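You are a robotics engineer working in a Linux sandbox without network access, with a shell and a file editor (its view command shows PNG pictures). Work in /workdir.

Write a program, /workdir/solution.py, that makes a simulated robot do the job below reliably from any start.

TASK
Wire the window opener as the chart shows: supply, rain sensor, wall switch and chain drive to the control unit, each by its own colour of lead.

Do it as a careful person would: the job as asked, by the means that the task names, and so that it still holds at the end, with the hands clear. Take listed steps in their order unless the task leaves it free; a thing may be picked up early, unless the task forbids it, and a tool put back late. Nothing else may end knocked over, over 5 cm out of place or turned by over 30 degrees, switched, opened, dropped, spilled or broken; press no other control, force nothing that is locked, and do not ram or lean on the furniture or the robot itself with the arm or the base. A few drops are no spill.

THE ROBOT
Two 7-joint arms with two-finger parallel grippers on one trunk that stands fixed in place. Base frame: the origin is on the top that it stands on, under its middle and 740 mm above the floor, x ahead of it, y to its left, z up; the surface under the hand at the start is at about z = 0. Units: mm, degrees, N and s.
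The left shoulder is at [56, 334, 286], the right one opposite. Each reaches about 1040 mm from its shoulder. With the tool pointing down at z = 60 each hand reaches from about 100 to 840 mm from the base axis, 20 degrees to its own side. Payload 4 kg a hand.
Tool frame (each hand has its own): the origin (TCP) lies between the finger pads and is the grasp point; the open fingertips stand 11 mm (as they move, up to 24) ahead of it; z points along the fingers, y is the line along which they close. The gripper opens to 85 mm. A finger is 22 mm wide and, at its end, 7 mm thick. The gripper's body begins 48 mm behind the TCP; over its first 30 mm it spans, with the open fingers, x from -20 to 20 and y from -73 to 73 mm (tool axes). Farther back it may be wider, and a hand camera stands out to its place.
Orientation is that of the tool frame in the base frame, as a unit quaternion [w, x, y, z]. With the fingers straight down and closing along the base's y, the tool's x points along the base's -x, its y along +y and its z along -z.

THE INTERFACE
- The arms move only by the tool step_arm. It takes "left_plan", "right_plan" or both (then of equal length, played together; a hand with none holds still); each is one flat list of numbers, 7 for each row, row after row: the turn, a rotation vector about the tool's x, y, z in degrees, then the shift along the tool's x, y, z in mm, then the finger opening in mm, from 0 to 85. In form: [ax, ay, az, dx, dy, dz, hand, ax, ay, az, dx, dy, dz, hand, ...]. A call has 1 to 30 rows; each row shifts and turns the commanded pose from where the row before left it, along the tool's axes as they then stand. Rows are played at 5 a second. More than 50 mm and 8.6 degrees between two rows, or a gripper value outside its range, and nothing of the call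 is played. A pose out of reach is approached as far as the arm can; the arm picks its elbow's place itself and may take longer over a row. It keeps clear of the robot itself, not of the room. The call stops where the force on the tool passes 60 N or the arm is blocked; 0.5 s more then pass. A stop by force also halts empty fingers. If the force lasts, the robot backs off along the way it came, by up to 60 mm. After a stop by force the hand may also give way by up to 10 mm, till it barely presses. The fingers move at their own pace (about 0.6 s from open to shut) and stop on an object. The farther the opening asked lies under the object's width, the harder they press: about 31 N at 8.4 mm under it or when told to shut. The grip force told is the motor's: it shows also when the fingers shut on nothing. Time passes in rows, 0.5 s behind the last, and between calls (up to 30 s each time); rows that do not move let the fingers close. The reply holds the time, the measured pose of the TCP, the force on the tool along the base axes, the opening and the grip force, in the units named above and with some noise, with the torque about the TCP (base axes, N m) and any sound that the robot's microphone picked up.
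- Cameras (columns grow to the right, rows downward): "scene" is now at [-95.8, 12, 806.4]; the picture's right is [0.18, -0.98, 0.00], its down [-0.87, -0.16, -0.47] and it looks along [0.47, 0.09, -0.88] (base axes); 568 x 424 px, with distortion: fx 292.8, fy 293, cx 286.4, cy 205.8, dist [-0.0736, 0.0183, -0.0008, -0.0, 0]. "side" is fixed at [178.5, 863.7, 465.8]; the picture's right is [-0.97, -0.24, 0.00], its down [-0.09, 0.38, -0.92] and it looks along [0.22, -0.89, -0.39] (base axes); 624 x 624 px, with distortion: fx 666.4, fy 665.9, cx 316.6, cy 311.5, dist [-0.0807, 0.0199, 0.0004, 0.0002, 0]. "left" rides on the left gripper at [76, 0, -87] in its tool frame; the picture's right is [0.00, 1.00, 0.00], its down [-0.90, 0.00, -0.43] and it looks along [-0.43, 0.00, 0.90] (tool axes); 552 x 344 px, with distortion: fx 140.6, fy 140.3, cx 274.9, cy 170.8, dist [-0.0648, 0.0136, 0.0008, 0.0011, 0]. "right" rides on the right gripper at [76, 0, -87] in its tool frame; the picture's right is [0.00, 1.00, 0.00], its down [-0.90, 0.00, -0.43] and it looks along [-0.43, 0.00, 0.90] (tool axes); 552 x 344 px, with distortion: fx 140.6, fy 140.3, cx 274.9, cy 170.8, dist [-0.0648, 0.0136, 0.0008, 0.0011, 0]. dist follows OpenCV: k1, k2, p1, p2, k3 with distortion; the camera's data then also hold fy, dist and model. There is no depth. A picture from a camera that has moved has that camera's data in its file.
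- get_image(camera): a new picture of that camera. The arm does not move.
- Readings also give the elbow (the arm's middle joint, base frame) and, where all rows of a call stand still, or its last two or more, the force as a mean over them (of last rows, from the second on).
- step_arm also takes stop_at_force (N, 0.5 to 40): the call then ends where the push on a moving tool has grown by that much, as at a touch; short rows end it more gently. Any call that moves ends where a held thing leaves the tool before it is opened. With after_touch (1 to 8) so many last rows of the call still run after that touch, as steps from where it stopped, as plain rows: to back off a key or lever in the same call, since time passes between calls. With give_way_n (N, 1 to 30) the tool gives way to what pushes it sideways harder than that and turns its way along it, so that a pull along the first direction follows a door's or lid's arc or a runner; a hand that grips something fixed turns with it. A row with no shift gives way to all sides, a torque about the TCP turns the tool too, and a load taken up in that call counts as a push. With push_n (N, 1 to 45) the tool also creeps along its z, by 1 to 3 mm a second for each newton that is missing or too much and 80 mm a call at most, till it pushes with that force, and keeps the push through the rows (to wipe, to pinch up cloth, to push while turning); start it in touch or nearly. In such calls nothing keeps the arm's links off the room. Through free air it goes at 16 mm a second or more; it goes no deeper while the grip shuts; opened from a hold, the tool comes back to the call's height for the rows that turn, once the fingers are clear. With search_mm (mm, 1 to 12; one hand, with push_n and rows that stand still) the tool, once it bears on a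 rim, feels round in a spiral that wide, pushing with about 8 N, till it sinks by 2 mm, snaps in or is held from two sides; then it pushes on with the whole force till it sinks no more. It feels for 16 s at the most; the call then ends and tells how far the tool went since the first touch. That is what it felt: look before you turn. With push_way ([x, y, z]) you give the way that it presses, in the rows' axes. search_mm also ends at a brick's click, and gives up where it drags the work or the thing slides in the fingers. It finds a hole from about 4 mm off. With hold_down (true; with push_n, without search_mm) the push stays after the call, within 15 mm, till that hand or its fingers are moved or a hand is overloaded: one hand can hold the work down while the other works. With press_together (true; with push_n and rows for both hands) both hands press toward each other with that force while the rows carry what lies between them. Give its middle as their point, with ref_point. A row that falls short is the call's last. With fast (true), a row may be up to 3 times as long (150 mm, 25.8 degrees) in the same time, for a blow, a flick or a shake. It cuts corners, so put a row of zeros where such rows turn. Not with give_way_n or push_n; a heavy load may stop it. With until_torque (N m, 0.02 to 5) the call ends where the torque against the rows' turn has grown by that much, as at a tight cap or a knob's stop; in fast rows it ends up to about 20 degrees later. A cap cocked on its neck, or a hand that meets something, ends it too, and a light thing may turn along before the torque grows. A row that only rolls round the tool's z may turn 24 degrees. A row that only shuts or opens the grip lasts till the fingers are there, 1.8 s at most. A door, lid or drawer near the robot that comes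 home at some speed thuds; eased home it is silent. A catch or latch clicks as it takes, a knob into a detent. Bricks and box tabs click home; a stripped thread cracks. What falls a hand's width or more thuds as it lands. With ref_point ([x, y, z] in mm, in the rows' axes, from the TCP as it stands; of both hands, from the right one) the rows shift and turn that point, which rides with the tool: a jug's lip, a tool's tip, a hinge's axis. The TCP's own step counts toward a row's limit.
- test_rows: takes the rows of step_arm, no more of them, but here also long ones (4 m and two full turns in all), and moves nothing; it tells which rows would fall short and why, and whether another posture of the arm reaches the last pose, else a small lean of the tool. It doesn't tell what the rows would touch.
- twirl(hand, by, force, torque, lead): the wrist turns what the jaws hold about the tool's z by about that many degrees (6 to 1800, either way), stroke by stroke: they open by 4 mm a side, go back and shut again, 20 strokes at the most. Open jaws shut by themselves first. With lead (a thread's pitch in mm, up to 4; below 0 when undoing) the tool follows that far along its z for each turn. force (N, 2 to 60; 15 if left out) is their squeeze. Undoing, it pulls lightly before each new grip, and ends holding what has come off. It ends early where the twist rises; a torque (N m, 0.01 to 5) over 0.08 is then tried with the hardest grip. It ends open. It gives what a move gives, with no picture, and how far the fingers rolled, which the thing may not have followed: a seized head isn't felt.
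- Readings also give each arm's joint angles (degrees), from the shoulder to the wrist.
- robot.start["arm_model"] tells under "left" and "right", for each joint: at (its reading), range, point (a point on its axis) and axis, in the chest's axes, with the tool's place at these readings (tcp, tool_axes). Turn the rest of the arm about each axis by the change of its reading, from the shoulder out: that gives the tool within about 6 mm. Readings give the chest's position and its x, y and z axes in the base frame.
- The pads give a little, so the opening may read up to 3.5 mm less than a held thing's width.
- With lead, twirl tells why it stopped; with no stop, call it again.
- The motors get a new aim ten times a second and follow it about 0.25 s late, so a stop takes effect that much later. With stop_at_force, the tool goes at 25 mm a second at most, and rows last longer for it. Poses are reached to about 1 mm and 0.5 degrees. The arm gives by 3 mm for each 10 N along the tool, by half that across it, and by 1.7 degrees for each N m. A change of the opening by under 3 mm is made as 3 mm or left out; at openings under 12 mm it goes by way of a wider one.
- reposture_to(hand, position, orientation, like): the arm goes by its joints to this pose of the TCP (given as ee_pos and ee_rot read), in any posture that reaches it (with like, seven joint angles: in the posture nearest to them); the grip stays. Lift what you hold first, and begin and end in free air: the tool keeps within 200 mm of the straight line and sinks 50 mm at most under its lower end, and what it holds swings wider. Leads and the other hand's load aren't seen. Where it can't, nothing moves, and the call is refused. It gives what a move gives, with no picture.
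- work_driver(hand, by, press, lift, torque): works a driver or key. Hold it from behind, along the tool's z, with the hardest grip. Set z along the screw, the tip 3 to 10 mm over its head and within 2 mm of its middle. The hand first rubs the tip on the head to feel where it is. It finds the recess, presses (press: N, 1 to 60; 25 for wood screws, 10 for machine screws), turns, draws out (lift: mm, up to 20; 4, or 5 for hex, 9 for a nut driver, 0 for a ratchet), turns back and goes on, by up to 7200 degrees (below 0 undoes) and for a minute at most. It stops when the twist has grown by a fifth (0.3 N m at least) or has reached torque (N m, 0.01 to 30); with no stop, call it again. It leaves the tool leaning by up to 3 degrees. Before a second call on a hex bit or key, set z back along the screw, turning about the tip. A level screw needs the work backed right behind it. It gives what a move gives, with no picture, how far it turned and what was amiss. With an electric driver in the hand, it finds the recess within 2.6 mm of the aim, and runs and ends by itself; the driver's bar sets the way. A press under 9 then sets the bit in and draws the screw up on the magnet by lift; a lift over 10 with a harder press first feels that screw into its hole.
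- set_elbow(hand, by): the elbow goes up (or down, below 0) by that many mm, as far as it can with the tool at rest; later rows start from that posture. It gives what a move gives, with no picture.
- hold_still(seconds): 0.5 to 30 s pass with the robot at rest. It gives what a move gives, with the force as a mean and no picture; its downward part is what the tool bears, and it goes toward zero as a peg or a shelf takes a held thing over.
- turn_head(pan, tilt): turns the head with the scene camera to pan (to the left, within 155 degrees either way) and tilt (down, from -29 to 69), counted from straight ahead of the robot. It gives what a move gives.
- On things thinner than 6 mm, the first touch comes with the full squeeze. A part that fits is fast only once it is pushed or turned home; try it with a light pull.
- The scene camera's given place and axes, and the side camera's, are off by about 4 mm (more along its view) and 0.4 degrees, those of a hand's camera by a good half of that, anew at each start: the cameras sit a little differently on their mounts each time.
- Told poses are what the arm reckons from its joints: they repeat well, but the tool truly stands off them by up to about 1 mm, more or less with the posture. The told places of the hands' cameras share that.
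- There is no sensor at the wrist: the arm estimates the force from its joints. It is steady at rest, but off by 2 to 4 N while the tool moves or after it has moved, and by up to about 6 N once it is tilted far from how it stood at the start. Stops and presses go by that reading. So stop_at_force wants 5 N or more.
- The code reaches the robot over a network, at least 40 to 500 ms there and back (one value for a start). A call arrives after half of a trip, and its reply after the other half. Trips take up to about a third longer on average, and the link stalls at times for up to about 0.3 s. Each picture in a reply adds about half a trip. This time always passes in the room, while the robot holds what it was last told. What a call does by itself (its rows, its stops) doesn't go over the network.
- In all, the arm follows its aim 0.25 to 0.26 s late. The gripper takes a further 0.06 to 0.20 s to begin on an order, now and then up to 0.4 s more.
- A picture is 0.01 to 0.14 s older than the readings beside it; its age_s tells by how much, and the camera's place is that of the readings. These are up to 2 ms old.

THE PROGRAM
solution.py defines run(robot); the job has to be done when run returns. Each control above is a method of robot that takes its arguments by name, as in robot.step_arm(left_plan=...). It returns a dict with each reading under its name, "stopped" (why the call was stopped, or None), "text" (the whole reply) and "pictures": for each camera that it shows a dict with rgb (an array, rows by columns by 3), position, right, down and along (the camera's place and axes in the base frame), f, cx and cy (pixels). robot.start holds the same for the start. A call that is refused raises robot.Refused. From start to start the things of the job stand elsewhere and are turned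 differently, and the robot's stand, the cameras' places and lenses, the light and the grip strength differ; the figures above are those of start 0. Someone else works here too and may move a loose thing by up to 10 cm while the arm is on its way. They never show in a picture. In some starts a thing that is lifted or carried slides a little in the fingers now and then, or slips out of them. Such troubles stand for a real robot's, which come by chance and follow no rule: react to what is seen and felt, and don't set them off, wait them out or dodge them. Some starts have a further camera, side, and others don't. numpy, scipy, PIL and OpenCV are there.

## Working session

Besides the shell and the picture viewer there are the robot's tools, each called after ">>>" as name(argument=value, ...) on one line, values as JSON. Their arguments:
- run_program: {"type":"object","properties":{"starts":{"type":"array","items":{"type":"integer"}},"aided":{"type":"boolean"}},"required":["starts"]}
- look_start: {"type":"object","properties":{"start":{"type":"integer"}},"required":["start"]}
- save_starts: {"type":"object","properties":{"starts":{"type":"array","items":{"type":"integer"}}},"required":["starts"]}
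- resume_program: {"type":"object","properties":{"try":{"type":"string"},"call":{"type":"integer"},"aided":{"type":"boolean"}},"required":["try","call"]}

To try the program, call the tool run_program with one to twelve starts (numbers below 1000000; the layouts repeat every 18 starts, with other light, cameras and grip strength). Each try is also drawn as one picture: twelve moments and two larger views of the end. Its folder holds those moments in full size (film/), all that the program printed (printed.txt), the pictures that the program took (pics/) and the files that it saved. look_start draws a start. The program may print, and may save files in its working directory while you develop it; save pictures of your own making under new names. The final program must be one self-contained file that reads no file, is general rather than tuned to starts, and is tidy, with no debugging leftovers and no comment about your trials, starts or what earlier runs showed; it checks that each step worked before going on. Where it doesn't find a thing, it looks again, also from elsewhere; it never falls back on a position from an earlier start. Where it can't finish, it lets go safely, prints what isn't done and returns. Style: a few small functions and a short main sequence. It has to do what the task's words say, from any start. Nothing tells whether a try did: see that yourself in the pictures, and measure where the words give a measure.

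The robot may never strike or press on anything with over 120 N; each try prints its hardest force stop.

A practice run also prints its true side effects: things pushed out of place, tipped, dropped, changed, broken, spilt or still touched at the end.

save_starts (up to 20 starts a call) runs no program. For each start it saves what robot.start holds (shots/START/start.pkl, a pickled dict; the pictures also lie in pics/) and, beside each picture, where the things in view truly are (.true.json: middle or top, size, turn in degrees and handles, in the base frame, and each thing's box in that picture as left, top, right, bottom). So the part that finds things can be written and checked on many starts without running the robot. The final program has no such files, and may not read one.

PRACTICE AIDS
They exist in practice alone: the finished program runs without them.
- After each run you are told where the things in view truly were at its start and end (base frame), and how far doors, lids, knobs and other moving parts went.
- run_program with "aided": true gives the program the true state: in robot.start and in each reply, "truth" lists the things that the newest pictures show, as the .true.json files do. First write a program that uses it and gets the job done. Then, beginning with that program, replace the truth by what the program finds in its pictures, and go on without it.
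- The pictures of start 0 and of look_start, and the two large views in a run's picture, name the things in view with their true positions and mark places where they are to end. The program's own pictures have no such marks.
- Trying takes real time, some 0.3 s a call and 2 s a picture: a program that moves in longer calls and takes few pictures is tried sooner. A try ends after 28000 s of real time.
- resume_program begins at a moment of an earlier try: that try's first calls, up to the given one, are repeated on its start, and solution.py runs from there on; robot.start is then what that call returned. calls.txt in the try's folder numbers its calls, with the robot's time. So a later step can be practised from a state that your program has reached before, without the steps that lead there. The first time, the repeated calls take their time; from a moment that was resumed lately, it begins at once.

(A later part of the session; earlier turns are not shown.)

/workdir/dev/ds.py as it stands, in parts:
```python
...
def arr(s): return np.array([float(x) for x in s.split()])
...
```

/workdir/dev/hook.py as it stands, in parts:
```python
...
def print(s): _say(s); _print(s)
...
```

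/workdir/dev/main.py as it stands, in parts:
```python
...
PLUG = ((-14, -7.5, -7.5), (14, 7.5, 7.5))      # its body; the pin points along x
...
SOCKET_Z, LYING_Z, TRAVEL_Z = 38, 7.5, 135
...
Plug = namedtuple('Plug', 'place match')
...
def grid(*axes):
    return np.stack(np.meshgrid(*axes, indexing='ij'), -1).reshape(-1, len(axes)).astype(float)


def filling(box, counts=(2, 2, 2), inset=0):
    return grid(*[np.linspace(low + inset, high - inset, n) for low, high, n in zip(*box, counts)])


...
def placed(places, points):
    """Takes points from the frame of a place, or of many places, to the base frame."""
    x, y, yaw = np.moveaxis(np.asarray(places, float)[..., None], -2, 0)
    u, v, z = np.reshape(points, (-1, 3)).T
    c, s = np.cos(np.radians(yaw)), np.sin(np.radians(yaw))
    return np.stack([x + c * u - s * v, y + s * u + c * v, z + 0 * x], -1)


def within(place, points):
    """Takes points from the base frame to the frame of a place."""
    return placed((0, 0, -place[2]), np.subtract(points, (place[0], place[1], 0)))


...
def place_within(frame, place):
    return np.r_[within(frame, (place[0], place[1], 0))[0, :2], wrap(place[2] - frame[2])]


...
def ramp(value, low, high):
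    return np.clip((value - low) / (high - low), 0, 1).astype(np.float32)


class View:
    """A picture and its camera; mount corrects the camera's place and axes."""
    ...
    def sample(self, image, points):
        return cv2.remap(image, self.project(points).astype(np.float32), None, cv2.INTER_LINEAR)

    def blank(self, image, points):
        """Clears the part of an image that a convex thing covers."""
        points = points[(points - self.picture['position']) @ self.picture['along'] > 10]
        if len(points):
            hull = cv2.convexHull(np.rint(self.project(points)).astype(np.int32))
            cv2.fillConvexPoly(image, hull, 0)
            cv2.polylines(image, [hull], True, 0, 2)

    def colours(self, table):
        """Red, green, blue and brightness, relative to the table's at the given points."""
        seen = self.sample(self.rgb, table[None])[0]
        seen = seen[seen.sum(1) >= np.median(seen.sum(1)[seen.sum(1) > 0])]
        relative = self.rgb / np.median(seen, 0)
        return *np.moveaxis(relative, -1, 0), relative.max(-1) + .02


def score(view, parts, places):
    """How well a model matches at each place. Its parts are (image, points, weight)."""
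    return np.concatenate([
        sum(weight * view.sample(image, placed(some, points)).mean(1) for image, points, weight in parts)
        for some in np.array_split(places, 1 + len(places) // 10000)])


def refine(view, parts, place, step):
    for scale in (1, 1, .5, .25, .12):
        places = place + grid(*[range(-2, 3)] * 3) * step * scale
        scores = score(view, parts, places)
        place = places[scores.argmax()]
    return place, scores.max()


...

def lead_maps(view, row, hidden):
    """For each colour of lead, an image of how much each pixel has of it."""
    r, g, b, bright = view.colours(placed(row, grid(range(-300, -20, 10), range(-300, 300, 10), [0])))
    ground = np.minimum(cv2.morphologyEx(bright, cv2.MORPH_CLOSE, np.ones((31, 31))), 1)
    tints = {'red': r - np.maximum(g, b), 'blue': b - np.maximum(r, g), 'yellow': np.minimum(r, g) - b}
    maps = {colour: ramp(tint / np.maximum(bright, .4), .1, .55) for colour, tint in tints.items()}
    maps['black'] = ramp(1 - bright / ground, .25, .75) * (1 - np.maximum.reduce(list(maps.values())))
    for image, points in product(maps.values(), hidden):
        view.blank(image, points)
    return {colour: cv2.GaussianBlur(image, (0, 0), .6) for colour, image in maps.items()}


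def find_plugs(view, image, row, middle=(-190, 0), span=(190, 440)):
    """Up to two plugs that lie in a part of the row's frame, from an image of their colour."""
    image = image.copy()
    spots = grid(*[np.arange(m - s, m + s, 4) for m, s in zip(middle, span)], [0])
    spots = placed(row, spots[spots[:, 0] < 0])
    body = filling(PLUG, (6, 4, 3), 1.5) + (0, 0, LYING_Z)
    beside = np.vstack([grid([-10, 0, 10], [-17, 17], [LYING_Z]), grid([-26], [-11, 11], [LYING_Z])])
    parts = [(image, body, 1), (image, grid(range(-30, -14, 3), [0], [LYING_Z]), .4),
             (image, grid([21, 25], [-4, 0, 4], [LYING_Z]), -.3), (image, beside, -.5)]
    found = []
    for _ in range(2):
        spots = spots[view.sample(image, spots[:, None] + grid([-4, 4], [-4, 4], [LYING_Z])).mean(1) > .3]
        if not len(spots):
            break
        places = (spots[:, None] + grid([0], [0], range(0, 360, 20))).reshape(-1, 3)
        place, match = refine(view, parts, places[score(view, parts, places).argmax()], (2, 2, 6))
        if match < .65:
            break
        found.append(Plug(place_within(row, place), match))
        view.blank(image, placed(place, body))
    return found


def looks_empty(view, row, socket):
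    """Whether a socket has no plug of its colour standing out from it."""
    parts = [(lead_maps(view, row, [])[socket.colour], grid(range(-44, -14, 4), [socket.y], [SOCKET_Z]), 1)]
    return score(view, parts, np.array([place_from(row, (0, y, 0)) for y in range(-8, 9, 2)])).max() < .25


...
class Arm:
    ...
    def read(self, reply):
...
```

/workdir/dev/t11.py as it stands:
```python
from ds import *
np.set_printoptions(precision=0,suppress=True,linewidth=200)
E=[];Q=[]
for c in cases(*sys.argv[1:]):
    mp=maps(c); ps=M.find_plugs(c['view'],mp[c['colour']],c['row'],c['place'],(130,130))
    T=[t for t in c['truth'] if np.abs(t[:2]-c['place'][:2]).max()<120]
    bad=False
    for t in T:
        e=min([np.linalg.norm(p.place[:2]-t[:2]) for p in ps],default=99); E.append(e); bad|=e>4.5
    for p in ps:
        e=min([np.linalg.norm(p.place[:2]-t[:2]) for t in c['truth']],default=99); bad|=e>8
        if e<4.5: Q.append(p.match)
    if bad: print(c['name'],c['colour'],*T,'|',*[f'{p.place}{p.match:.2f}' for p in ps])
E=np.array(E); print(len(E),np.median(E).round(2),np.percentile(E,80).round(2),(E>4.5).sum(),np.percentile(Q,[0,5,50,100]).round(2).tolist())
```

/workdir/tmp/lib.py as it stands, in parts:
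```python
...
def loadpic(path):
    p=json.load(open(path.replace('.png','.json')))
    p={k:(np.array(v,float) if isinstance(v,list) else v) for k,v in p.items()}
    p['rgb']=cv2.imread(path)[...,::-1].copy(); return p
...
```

View /workdir/tmp/c.png

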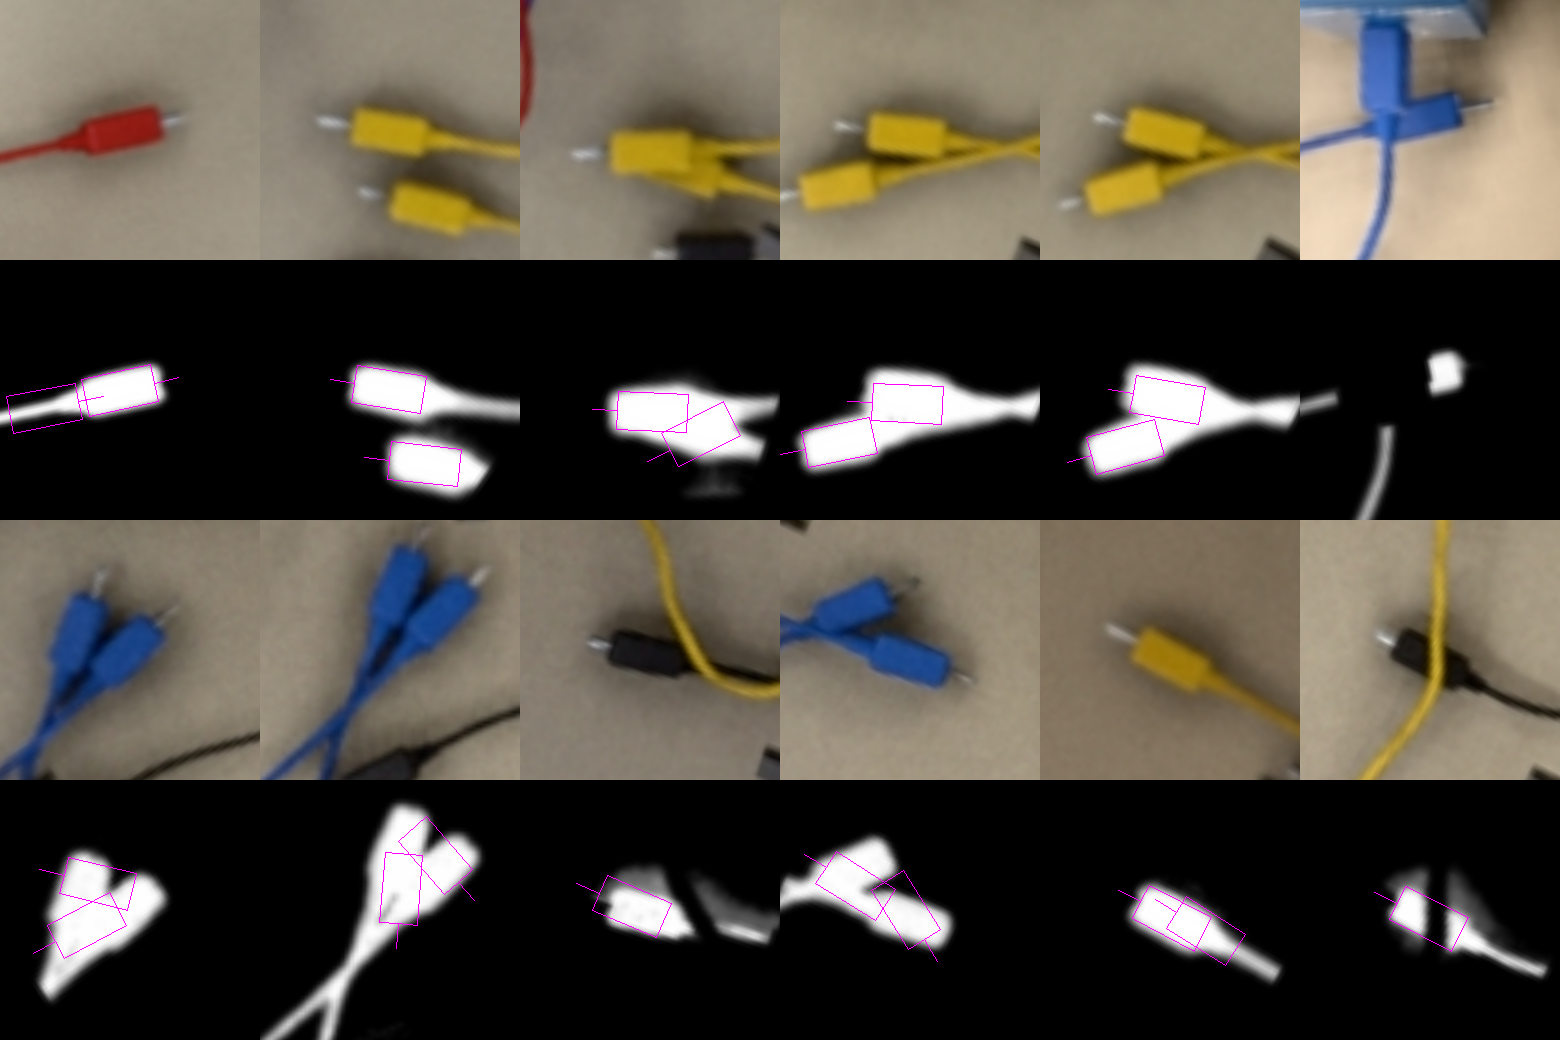

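```bash
cd /workdir/dev; cat >> ds.py <<'E'
def scenes(*pats):
  for pat in pats:
    for d in sorted(glob.glob('/workdir/runs/'+pat)):
        L=open(d+'/log.txt').read().split('\n')
        fs=[f for f in sorted(glob.glob(d+'/pics/*.png')) if not os.path.basename(f).startswith('000')]
        k=-1; prev=None; true_row=None
        for i,l in enumerate(L):
            if l.startswith('# fit_s'): true_row=arr(re.findall(r'\[([^\]]*)\]',l.split('->')[1])[0])
            m=re.match(r'(\d+) t0 get_i (\w+)',l)
            if m:
                k+=1
                if m[2]=='scene' and i+5<len(L) and L[i+5].startswith('# open_s') and l.split('scene')[1]!=prev:
                    prev=l.split('scene')[1]
                    T=[(c,np.array(eval(p),float)) for c,p in re.findall(r'(\w\w\w)(\[[^\]]*\])',l)]
                    row=arr(re.findall(r'\[([^\]]*)\]',L[i+1])[0])
                    seated={s for s in M.SOCKETS if any(c==s.colour[:3] and np.linalg.norm(M.within(true_row,p)[0]-(-14,s.y,38))<5 for c,p in T)}
                    yield dict(name=f'{d[14:]}:{m[1]}',view=M.View(loadpic(fs[k])),row=row,seated=seated,poses={},
                               truth={col:[M.within(true_row,p)[0] for c,p in T if c==col[:3] and p[2]<25] for col in ('red','blue','yellow','black')})
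E
cat > t13.py <<'E'
from ds import *
np.set_printoptions(precision=0,suppress=True,linewidth=200)
E=[];Q=[];F=[]
for c in list(scenes(*sys.argv[1:])):
  mp=maps(c)
  for col,T in c['truth'].items():
    ps=M.find_plugs(c['view'],mp[col],c['row']); bad=False
    for t in T:
        e=min([np.linalg.norm(p.place[:2]-t[:2]) for p in ps],default=99); E.append(e); bad|=e>9
    for p in ps:
        e=min([np.linalg.norm(p.place[:2]-t[:2]) for t in T],default=99); bad|=e>15 and p.match>.75
        (Q if e<15 else F).append(p.match)
    if bad: print(c['name'][1:],col,*T,'|',*[f'{p.place}{p.match:.2f}' for p in ps])
E=np.array(E); print(len(E),np.median(E).round(2),np.percentile(E,80).round(2),(E>9).sum(),np.percentile(Q,[0,1,5,50,100]).round(2).tolist(),len(F),np.sort(F)[-8:].round(2).tolist())
E
time python3 t13.py '010*' '011*' | tail -1
python3 - <<'E'
s=open('/workdir/dev/main.py').read()
def between(a,b,new):
    global s
    i=s.index(a); j=s.index(b,i)
    s=s[:i]+new+s[j:]
between('def lead_maps','def looks_empty','''def lead_maps(view, row, hidden):
    """For each colour of lead, an image of how much of each pixel it covers."""
    r, g, b, bright = view.colours(placed(row, grid(range(-300, -20, 10), range(-300, 300, 10), [0])))
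    ground = np.minimum(cv2.morphologyEx(bright, cv2.MORPH_CLOSE, np.ones((31, 31))), 1)
    tints = {'red': r - np.maximum(g, b), 'blue': b - np.maximum(r, g), 'yellow': np.minimum(r, g) - b}
    tints['black'] = (ground - bright) * (1 - ramp(np.maximum.reduce(list(tints.values())) / ground, .05, .2))
    maps = {}
    for colour, tint in tints.items():
        tint = cv2.GaussianBlur(tint / np.maximum(ground, .4), (0, 0), .6)
        for points in hidden:
            view.blank(tint, points)
        low, least = (.5, .65) if colour == 'black' else (.25, .25)
        maps[colour] = ramp(tint / np.maximum(cv2.dilate(tint, np.ones((15, 15))), least), low, .85)
    crossing = maps['red'] + maps['blue'] + maps['yellow']
    return {colour: np.maximum(image, np.minimum(cv2.morphologyEx(image, cv2.MORPH_CLOSE, np.ones((7, 7))), 2 * (crossing - image)))
            for colour, image in maps.items()}


def find_plugs(view, image, row, middle=(-190, 0), span=(190, 440)):
    """Up to two plugs that lie in a part of the row's frame, from an image of their colour."""
    image = image.copy()
    spots = grid(*[np.arange(m - s, m + s, 4) for m, s in zip(middle, span)], [0])
    spots = placed(row, spots[spots[:, 0] < -8])
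    body, tail = filling(PLUG, (6, 4, 3), 1.5) + (0, 0, LYING_Z), grid(range(-30, -14, 3), [0], [LYING_Z])
    beside = np.vstack([grid([-10, -3, 4, 11], [-12, 12], [LYING_Z]), grid([-21, -28], [-9, 9], [LYING_Z])])
    parts = [(image, body, 1), (image, tail, .4), (image, grid([18, 22], [-6, 0, 6], [LYING_Z]), -.5), (image, beside, -.5)]
    found = []
    for _ in range(2):
        spots = spots[view.sample(image, spots[:, None] + grid([-4, 4], [-4, 4], [LYING_Z])).mean(1) > .3]
        if not len(spots):
            break
        places = (spots[:, None] + grid([0], [0], range(0, 360, 20))).reshape(-1, 3)
        place, match = max((refine(view, parts, place, (1.5, 1.5, 5)) for place in places[np.argsort(-score(view, parts, places))[:5]]),
                           key=lambda fit: fit[1])
        if match > .6 and within(row, (*place[:2], 0))[0, 0] < -6:
            found.append(Plug(place_within(row, place), match))
        view.blank(image, placed(place, np.vstack([body, tail])))
    return found


''')
open('/workdir/dev/main.py','w').write(s)
E
python3 t11.py '010*' '011*' | cut -c1-170 | grep -v "start0.*blue\|010_start14.*blue";  time python3 t13.py '010*' '011*' | cut -c1-170 | tail -30
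```

```text
295 3.15 4.25 10 [0.69, 0.76, 0.95, 1.11, 1.27] 26 [0.8299999833106995, 0.8399999737739563, 0.8399999737739563, 0.8399999737739563, 0.8500000238418579, 0.9599999785423279, 0.9800000190734863, 1.0700000524520874]
010_start14:78 red [-207.  151.    8.] | [-206.  152.  -78.]1.24 [-216.  199.  -78.]0.70
010_start14:560 yellow [-134.  -24.    8.] [-127.  -10.   23.] | [-128.  -14.   91.]1.22 [-140.  -47.  -96.]0.72
010_start2:182 blue [-172.   84.    8.] | [-171.   86.  -79.]1.11 [-52. 185.  -1.]0.85
010_start2:233 yellow [-119.  -88.    8.] | [-120.  -90.   74.]1.09 [ -71. -183. -168.]0.74
010_start7:118 red [-266.   92.    8.] | [-266.   92.  -89.]1.23 [-267.  138.  -91.]0.69
010_start7:279 yellow [ -93. -112.    8.] | [ -94. -113.   50.]1.14 [ -75. -180. -168.]0.84
010_start8:80 red [-229.  152.    8.] | [-229.  153.  -91.]1.23 [-229.  201.  -89.]0.69
010_start8:236 yellow [-102. -163.    8.] | [-104. -162.   -7.]1.18 [-172.  -37.  -80.]0.94
010_start8:305 black [-255.  -69.    8.] | [-254.  -69.   86.]1.14 [-255. -115.   86.]0.65
011_start0:79 red [-215.   90.    8.] | [-215.   89.  -84.]1.16 [-231.  195.  101.]0.65
011_start0:509 yellow [ -90. -113.    8.] | [ -91. -115.   66.]1.21 [ -52. -176.    4.]0.71
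011_start0:561 black [-264. -106.    8.] | [-263. -107.   86.]1.15 [-264. -159.   86.]0.64
011_start1:74 red [-251.   32.    8.] | [-252.   33.  -86.]1.25 [-254.   80.  -89.]0.68
011_start14:80 red [-207.  151.    8.] | [-205.  150.  -78.]1.21 [-216.  197.  -79.]0.68
011_start14:147 blue [-78. 136.   8.] | [-80. 138. -38.]1.17 [-84. 193. 151.]0.78
011_start14:233 yellow [ -70. -127.    8.] | [ -71. -129.   54.]1.16 [ -76. -179. -166.]0.62
011_start15:118 red [-274.   67.    8.] | [-275.   66.  -89.]1.29 [-271.  140.  -94.]0.65
011_start15:242 blue [-74. 196.  11.] | [-73. 196. 176.]1.23 [-33. 178.  85.]0.77
011_start15:260 blue [-131.  174.   11.] | [-130.  175.  174.]1.21 [-90. 154.  85.]0.78
011_start15:276 blue [-100.  193.   11.] | [-99. 193. 171.]1.21 [ -74.  110. -101.]0.69
011_start15:292 blue [-126.  175.   11.] | [-125.  175. -177.]1.24 [-84. 161.  94.]0.76
011_start15:308 blue [-101.  194.   11.] | [-99. 194. 177.]1.26 [-60. 177.  85.]0.75
011_start15:324 blue [-99. 155.  10.] | [-98. 154. 176.]1.27 [-59. 134.  79.]0.79
011_start15:419 yellow [ -47. -143.    8.] | [ -50. -145.   19.]1.21 [ -56. -166.   22.]0.63
011_start15:433 yellow [ -47. -143.    8.] | [ -50. -145.   19.]1.20 [ -82. -174. -166.]0.60
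011_start15:449 yellow [-92. -79.   8.] | [-94. -80.  27.]1.17 [-102. -183. -162.]0.72
011_start9:98 red [-227.    3.    8.] | [-227.    3. -123.]1.21 [-103. -101.   74.]0.65
011_start9:215 yellow [-103.  -97.    8.] | [-104.  -99.   62.]1.15 [ -51. -178.   12.]0.73
011_start9:278 black [-160. -168.    8.] | [-160. -168.   63.]1.01 [ -96. -291. -171.]0.66
011_start9:295 black [-225. -250.    8.] | [-226. -249.  114.]1.31 [-110. -315. -134.]0.65
195 1.91 2.78 12 [0.81, 1.03, 1.18, 1.35]
11_start9:119 yellow [-104.  -98.    8.] [ -57. -111.    8.] | [-118. -157.   69.]0.95 [-134. -203.   75.]1.01
11_start9:135 red | [-24. 230. -71.]0.92 [-112.  200.  102.]0.89
11_start9:135 blue [-80.  -2.   8.] [-158.   12.    8.] | [-156.   10. -138.]0.97 [-35. 178.  62.]0.92
11_start9:135 yellow [-104.  -98.    8.] [ -57. -111.    8.] | [-118. -158.   69.]0.95 [-134. -203.   77.]1.01
11_start9:161 red | [-86. 110. -94.]0.84 [-55.  77. -30.]0.70
11_start9:161 blue [-85.  47.   8.] | [-66. 254.  78.]1.02 [-55. 178. -20.]0.90
11_start9:161 yellow [-104.  -98.    8.] [ -57. -111.    8.] | [-117. -157.   69.]0.95 [-135. -203.   79.]1.02
11_start9:190 red | [-75. 101. -81.]0.87 [-78. 148. -90.]0.82
11_start9:190 blue | [-371.  387.  -61.]0.88 [-374.  431. -108.]0.97
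11_start9:190 yellow [-104.  -98.    8.] [ -57. -111.    8.] | [-118. -157.   71.]0.96 [-135. -203.   79.]1.01
11_start9:212 red | [-75. 101. -81.]0.87 [-78. 148. -90.]0.81
11_start9:212 blue | [-372.  386.  -63.]0.88 [-375.  428. -106.]0.99
11_start9:212 yellow [-103.  -97.    8.] | [ -54. -177.   25.]1.03 [ -97. -201.   44.]1.03
11_start9:237 red | [-75. 101. -81.]0.88 [-78. 148. -90.]0.82
11_start9:237 blue | [-372.  387.  -57.]0.88 [-376.  430. -112.]1.00
11_start9:237 yellow | [-53. -30.  22.]1.02 [-222. -143.  128.]0.95
11_start9:253 red | [-75. 101. -81.]0.88 [-78. 148. -90.]0.80
11_start9:253 blue | [-371.  387.  -58.]0.86 [-376.  427. -109.]1.00
11_start9:253 yellow | [ -55. -173.    5.]1.04 [-54. -29.  14.]1.03
11_start9:275 red | [-75. 101. -81.]0.88 [-78. 148. -90.]0.81
11_start9:275 blue | [-375.  436.   71.]0.89 [-370.  400.  112.]0.85
11_start9:275 yellow | [ -55. -173.    4.]1.04 [-54. -29.  14.]1.03
11_start9:275 black [-160. -168.    8.] | [-156. -167.   66.]0.86 [-358.  267.    6.]0.76
11_start9:292 red | [-75. 101. -81.]0.88 [-78. 148. -90.]0.82
11_start9:292 blue | [-376.  432.  109.]0.84 [-367.  384.  -44.]0.92
11_start9:292 yellow | [-54. -29.  14.]0.98 [-102.  -41.   23.]0.99
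11_start9:315 red | [-76. 104. -83.]0.88 [-78. 148. -91.]0.77
11_start9:315 blue | [-375.  434.   66.]0.90 [-370.  400.  112.]0.84
11_start9:315 yellow | [ -56. -171.    3.]1.05 [-54. -29.  15.]1.01
295 4.4 73.12 113 [0.79, 0.8, 0.87, 0.97, 1.13] 348 [1.0499999523162842, 1.0499999523162842, 1.0499999523162842, 1.0499999523162842, 1.059999942779541, 1.059999942779541,
real	0m14.473s
user	0m12.673s
sys	0m1.008s

real	1m5.908s
user	0m59.714s
sys	0m5.056s
```

```bash
cd /workdir/dev; python3 - <<'E'
s=open('/workdir/dev/main.py').read()
def between(a,b,new):
    global s
    i=s.index(a); j=s.index(b,i)
    s=s[:i]+new+s[j:]
between('def lead_maps','    crossing = ','''def lead_maps(view, row, hidden):
    """For each colour of lead, an image of how much of each pixel it covers."""
    table = placed(row, grid(range(-320, 0, 4), range(-400, 400, 4), [0]))
    r, g, b, bright = view.colours(table)
    ground = np.minimum(cv2.morphologyEx(bright, cv2.MORPH_CLOSE, np.ones((31, 31))), 1)
    tints = {'red': r - np.maximum(g, b), 'blue': b - np.maximum(r, g), 'yellow': np.minimum(r, g) - b}
    tints['black'] = (ground - bright) * (1 - ramp(np.maximum.reduce(list(tints.values())) / ground, .05, .2))
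    maps = {}
    for colour, tint in tints.items():
        tint = cv2.GaussianBlur(tint / np.maximum(ground, .4), (0, 0), .6)
        if colour == 'black':
            maps[colour] = ramp(tint, .35, .7)
        else:
            maps[colour] = ramp(tint / max(np.percentile(view.sample(tint, table[None]), 99.9), .3), .2, .8)
        for points in hidden:
            view.blank(maps[colour], points)
''')
open('/workdir/dev/main.py','w').write(s)
E
sed -i 's/np.percentile(Q,\[0,1,5,50,100\]).round(2).tolist(),len(F),np.sort(F)\[-8:\].round(2).tolist()/[round(float(x),2) for x in np.percentile(Q,[0,1,5,50,100])],len(F),[round(float(x),2) for x in np.sort(F)[-12:]]/' t13.py
(python3 t11.py '010*' '011*' | cut -c1-170 | grep -v "start0.*blue\|010_start14.*blue" | tail -12) > /tmp/a.txt &  python3 t13.py '010*' '011*' | cut -c1-150 | tail -20; wait; cat /tmp/a.txt
```

```text
11_start9:135 red | [-112.  202.  104.]0.86 [-24. 230. -71.]0.75
11_start9:190 red | [-83. 232. 106.]0.78 [-74. 101. -81.]0.73
11_start9:190 blue | [-371.  437.  118.]0.84 [-367.  397.  -51.]0.92
11_start9:212 red | [-83. 232. 106.]0.79 [-74. 101. -81.]0.73
11_start9:212 blue | [-371.  437.  117.]0.85 [-382.  416.  113.]0.93
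11_start9:237 red | [-83. 232. 106.]0.78 [-75. 101. -81.]0.73
11_start9:237 blue | [-370.  437.  119.]0.85 [-367.  397.  -52.]0.93
11_start9:237 yellow | [-53. -30.  22.]0.97 [-223. -141.  127.]0.96
11_start9:253 red | [-83. 232. 106.]0.78 [-74. 100. -79.]0.73
11_start9:253 blue | [-370.  437.  119.]0.84 [-367.  397.  -51.]0.91
11_start9:253 yellow | [-54. -29.  14.]1.01 [-170. -169.  -40.]0.90
11_start9:275 red | [-83. 232. 106.]0.77 [-74. 100. -79.]0.70
11_start9:275 blue | [-375.  436.   72.]0.87 [-66. 201.  91.]0.82
11_start9:275 yellow | [-54. -29.  14.]0.97 [-172. -169.  -41.]0.88
11_start9:292 red | [-83. 232. 106.]0.77 [-74. 101. -81.]0.72
11_start9:292 blue | [-377.  433.  101.]0.84 [-66. 201.  90.]0.82
11_start9:292 yellow | [-158. -172. -176.]0.88 [-111. -171.  174.]1.01
11_start9:315 blue | [-375.  434.   69.]0.89 [-66. 201.  91.]0.83
11_start9:315 yellow | [-54. -29.  15.]0.91 [-102.  -41.   23.]0.95
295 3.29 4.24 5 [0.6, 0.79, 0.88, 1.03, 1.21] 159 [0.97, 0.97, 0.97, 0.97, 0.97, 0.98, 0.98, 0.99, 1.01, 1.01, 1.01, 1.02]
011_start0:561 black [-264. -106.    8.] | [-263. -107.   87.]1.14 [-265. -154.   86.]0.64
011_start1:74 red [-251.   32.    8.] | [-252.   32.  -86.]1.34 [-255.  131.   92.]0.62
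011_start15:118 red [-274.   67.    8.] | [-275.   66.  -89.]1.35 [-271.  141.  -95.]0.60
011_start15:242 blue [-74. 196.  11.] | [-73. 196. 177.]1.35 [-33. 180.  89.]0.69
011_start15:260 blue [-131.  174.   11.] | [-130.  175.  175.]1.33 [-108.   71.   74.]0.61
011_start15:276 blue [-100.  193.   11.] | [-99. 193. 172.]1.34 [-101.   61.   39.]0.67
011_start15:292 blue [-126.  175.   11.] | [-126.  175. -177.]1.33 [-116.   47. -119.]0.76
011_start15:308 blue [-101.  194.   11.] | [-100.  194.  177.]1.37 [-66. 125.  55.]0.64
011_start15:324 blue [-99. 155.  10.] | [-98. 154. 175.]1.34 [-125.   36. -139.]0.77
011_start9:278 black [-160. -168.    8.] | [-160. -168.   63.]1.12 [ -96. -291. -171.]0.60
011_start9:295 black [-225. -250.    8.] | [-226. -249.  114.]1.35 [-109. -316. -130.]0.68
195 1.68 2.46 12 [0.82, 1.08, 1.25, 1.39]
```

```bash
cd /workdir/dev; cat > t14.py <<'E'
from ds import *
want=sys.argv[1:]; tiles=[]
for c in scenes(*sorted({w.split(':')[0] for w in want})):
    if c['name'] not in want: continue
    mp=maps(c); v=c['view']; row=c['row']; k=1.
    u,w=np.meshgrid(np.arange(700),np.arange(300)); P=M.placed(row,np.stack([10-k*w,350-k*u,7.5+0*u],-1).reshape(-1,3)).reshape(300,700,3)
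    a=v.sample(v.rgb,P).astype(np.uint8); S={q:v.sample(m,P) for q,m in mp.items()}
    b=(np.clip(np.dstack([S['red']+S['yellow']+S['black'],S['yellow']+S['black']+.5*S['blue'],S['blue']+S['black']]),0,1)*255).astype(np.uint8)
    tiles.append(np.hstack([a,b]))
cv2.imwrite('/workdir/tmp/c.png',np.vstack(tiles)[...,::-1])
E
python3 t14.py 011_start9:237 011_start9:292 011_start14:257 010_start7:297
```

```text
(no output)
```

View /workdir/tmp/c.png

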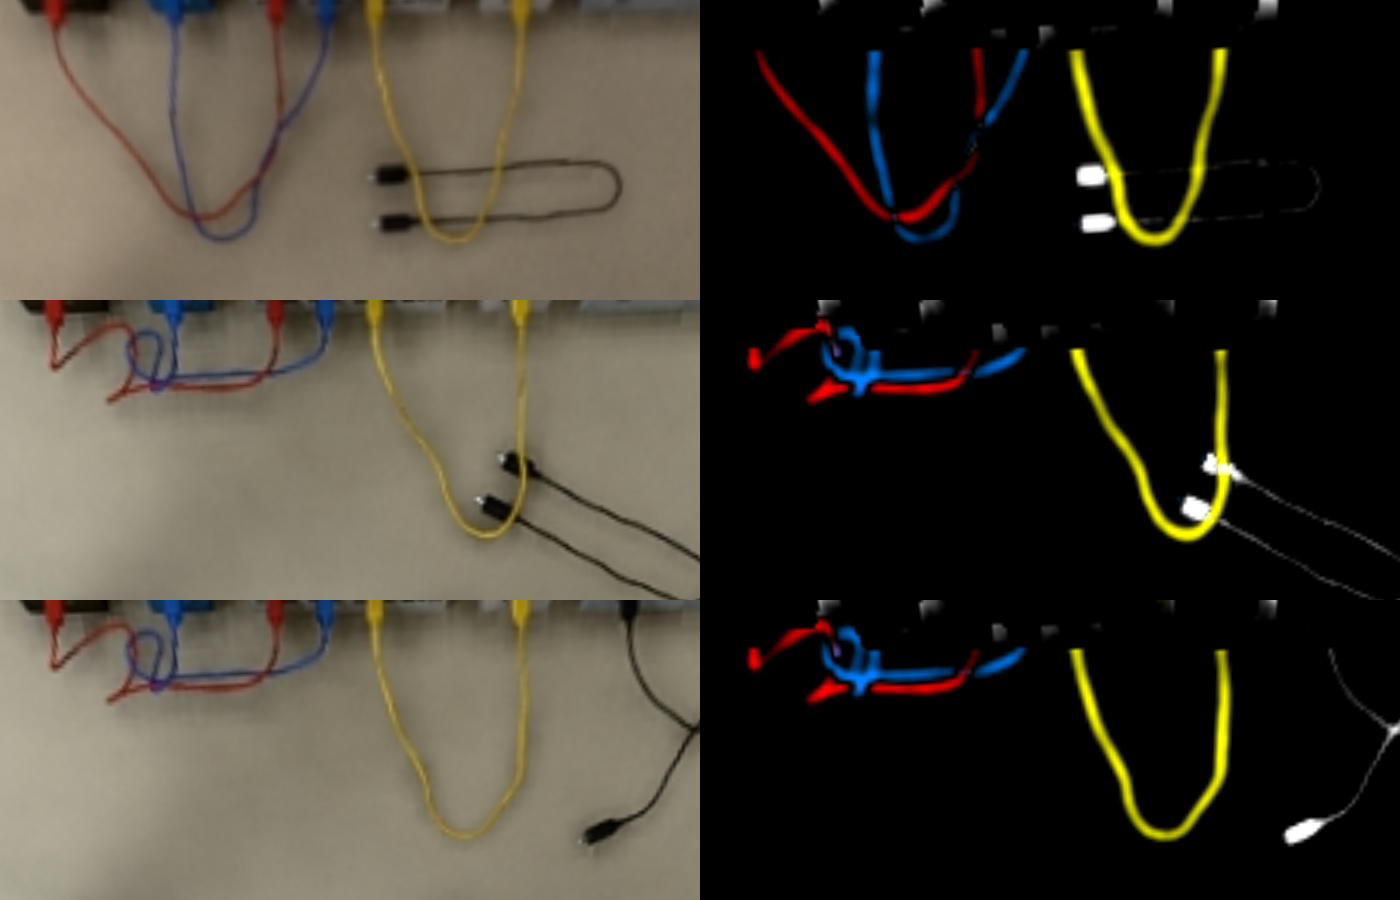

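```bash
cd /workdir/dev; python3 - <<'E'
s=open('/workdir/dev/main.py').read()
def rep(a,b):
    global s
    assert s.count(a)==1,a
    s=s.replace(a,b)
rep("""    table = placed(row, grid(range(-320, 0, 4), range(-400, 400, 4), [0]))
    r, g, b, bright = view.colours(table)
""","""    table = placed(row, grid(range(-320, 0, 4), range(-400, 400, 4), [0]))
    work = np.vstack([table, placed(row, grid([-22, -14], range(-290, 310, 3), [SOCKET_Z]))])
    r, g, b, bright = view.colours(table)
""")
rep("ramp(tint, .35, .7)","ramp(tint, .3, .72)")
rep("ramp(tint / max(np.percentile(view.sample(tint, table[None]), 99.9), .3), .2, .8)","ramp(tint / max(view.sample(tint, work[None]).max(), .3), .2, .75)")
open('/workdir/dev/main.py','w').write(s)
E
(python3 t11.py '010*' '011*' | cut -c1-170 | grep -v "start0.*blue\|010_start14.*blue" | tail -4) > /tmp/a.txt &  python3 t13.py '010*' '011*' | cut -c1-150 | tail -24; wait; cat /tmp/a.txt
```

```text
11_start15:141 blue [-78.   5.   8.] [-86. -15.   8.] | [-85. -16. -51.]1.01 [-70.   3. -24.]0.83
11_start15:239 blue [-74. 196.  11.] [ -7. -97.   8.] | [ -76.  196. -179.]0.98
11_start15:257 blue [-131.  174.   11.] [-10. -93.   8.] | [-132.  173. -180.]1.01
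11_start15:273 blue [-100.  193.   11.] [-12. -89.   8.] | [-101.  194.  177.]0.99
11_start15:289 blue [-126.  175.   11.] [-12. -86.   8.] | [-127.  174. -174.]1.04
11_start15:305 blue [-101.  194.   11.] [-12. -86.   8.] | [-102.  194. -178.]1.03
11_start15:321 blue [-99. 155.  10.] [-13. -82.   8.] | [-102.  154.  180.]1.03
295 3.24 4.11 7 [0.67, 0.7, 0.89, 1.01, 1.2] 0 []
011_start15:324 blue [-99. 155.  10.] | [-98. 154. 175.]1.33 [-125.   36. -139.]0.74
011_start15:497 black [-211.  -81.    8.] | [-211.  -76.   75.]1.04
011_start9:295 black [-225. -250.    8.] | [-226. -249.  114.]1.34 [-109. -316. -132.]0.68
195 1.71 2.53 14 [0.81, 1.09, 1.24, 1.37]
```

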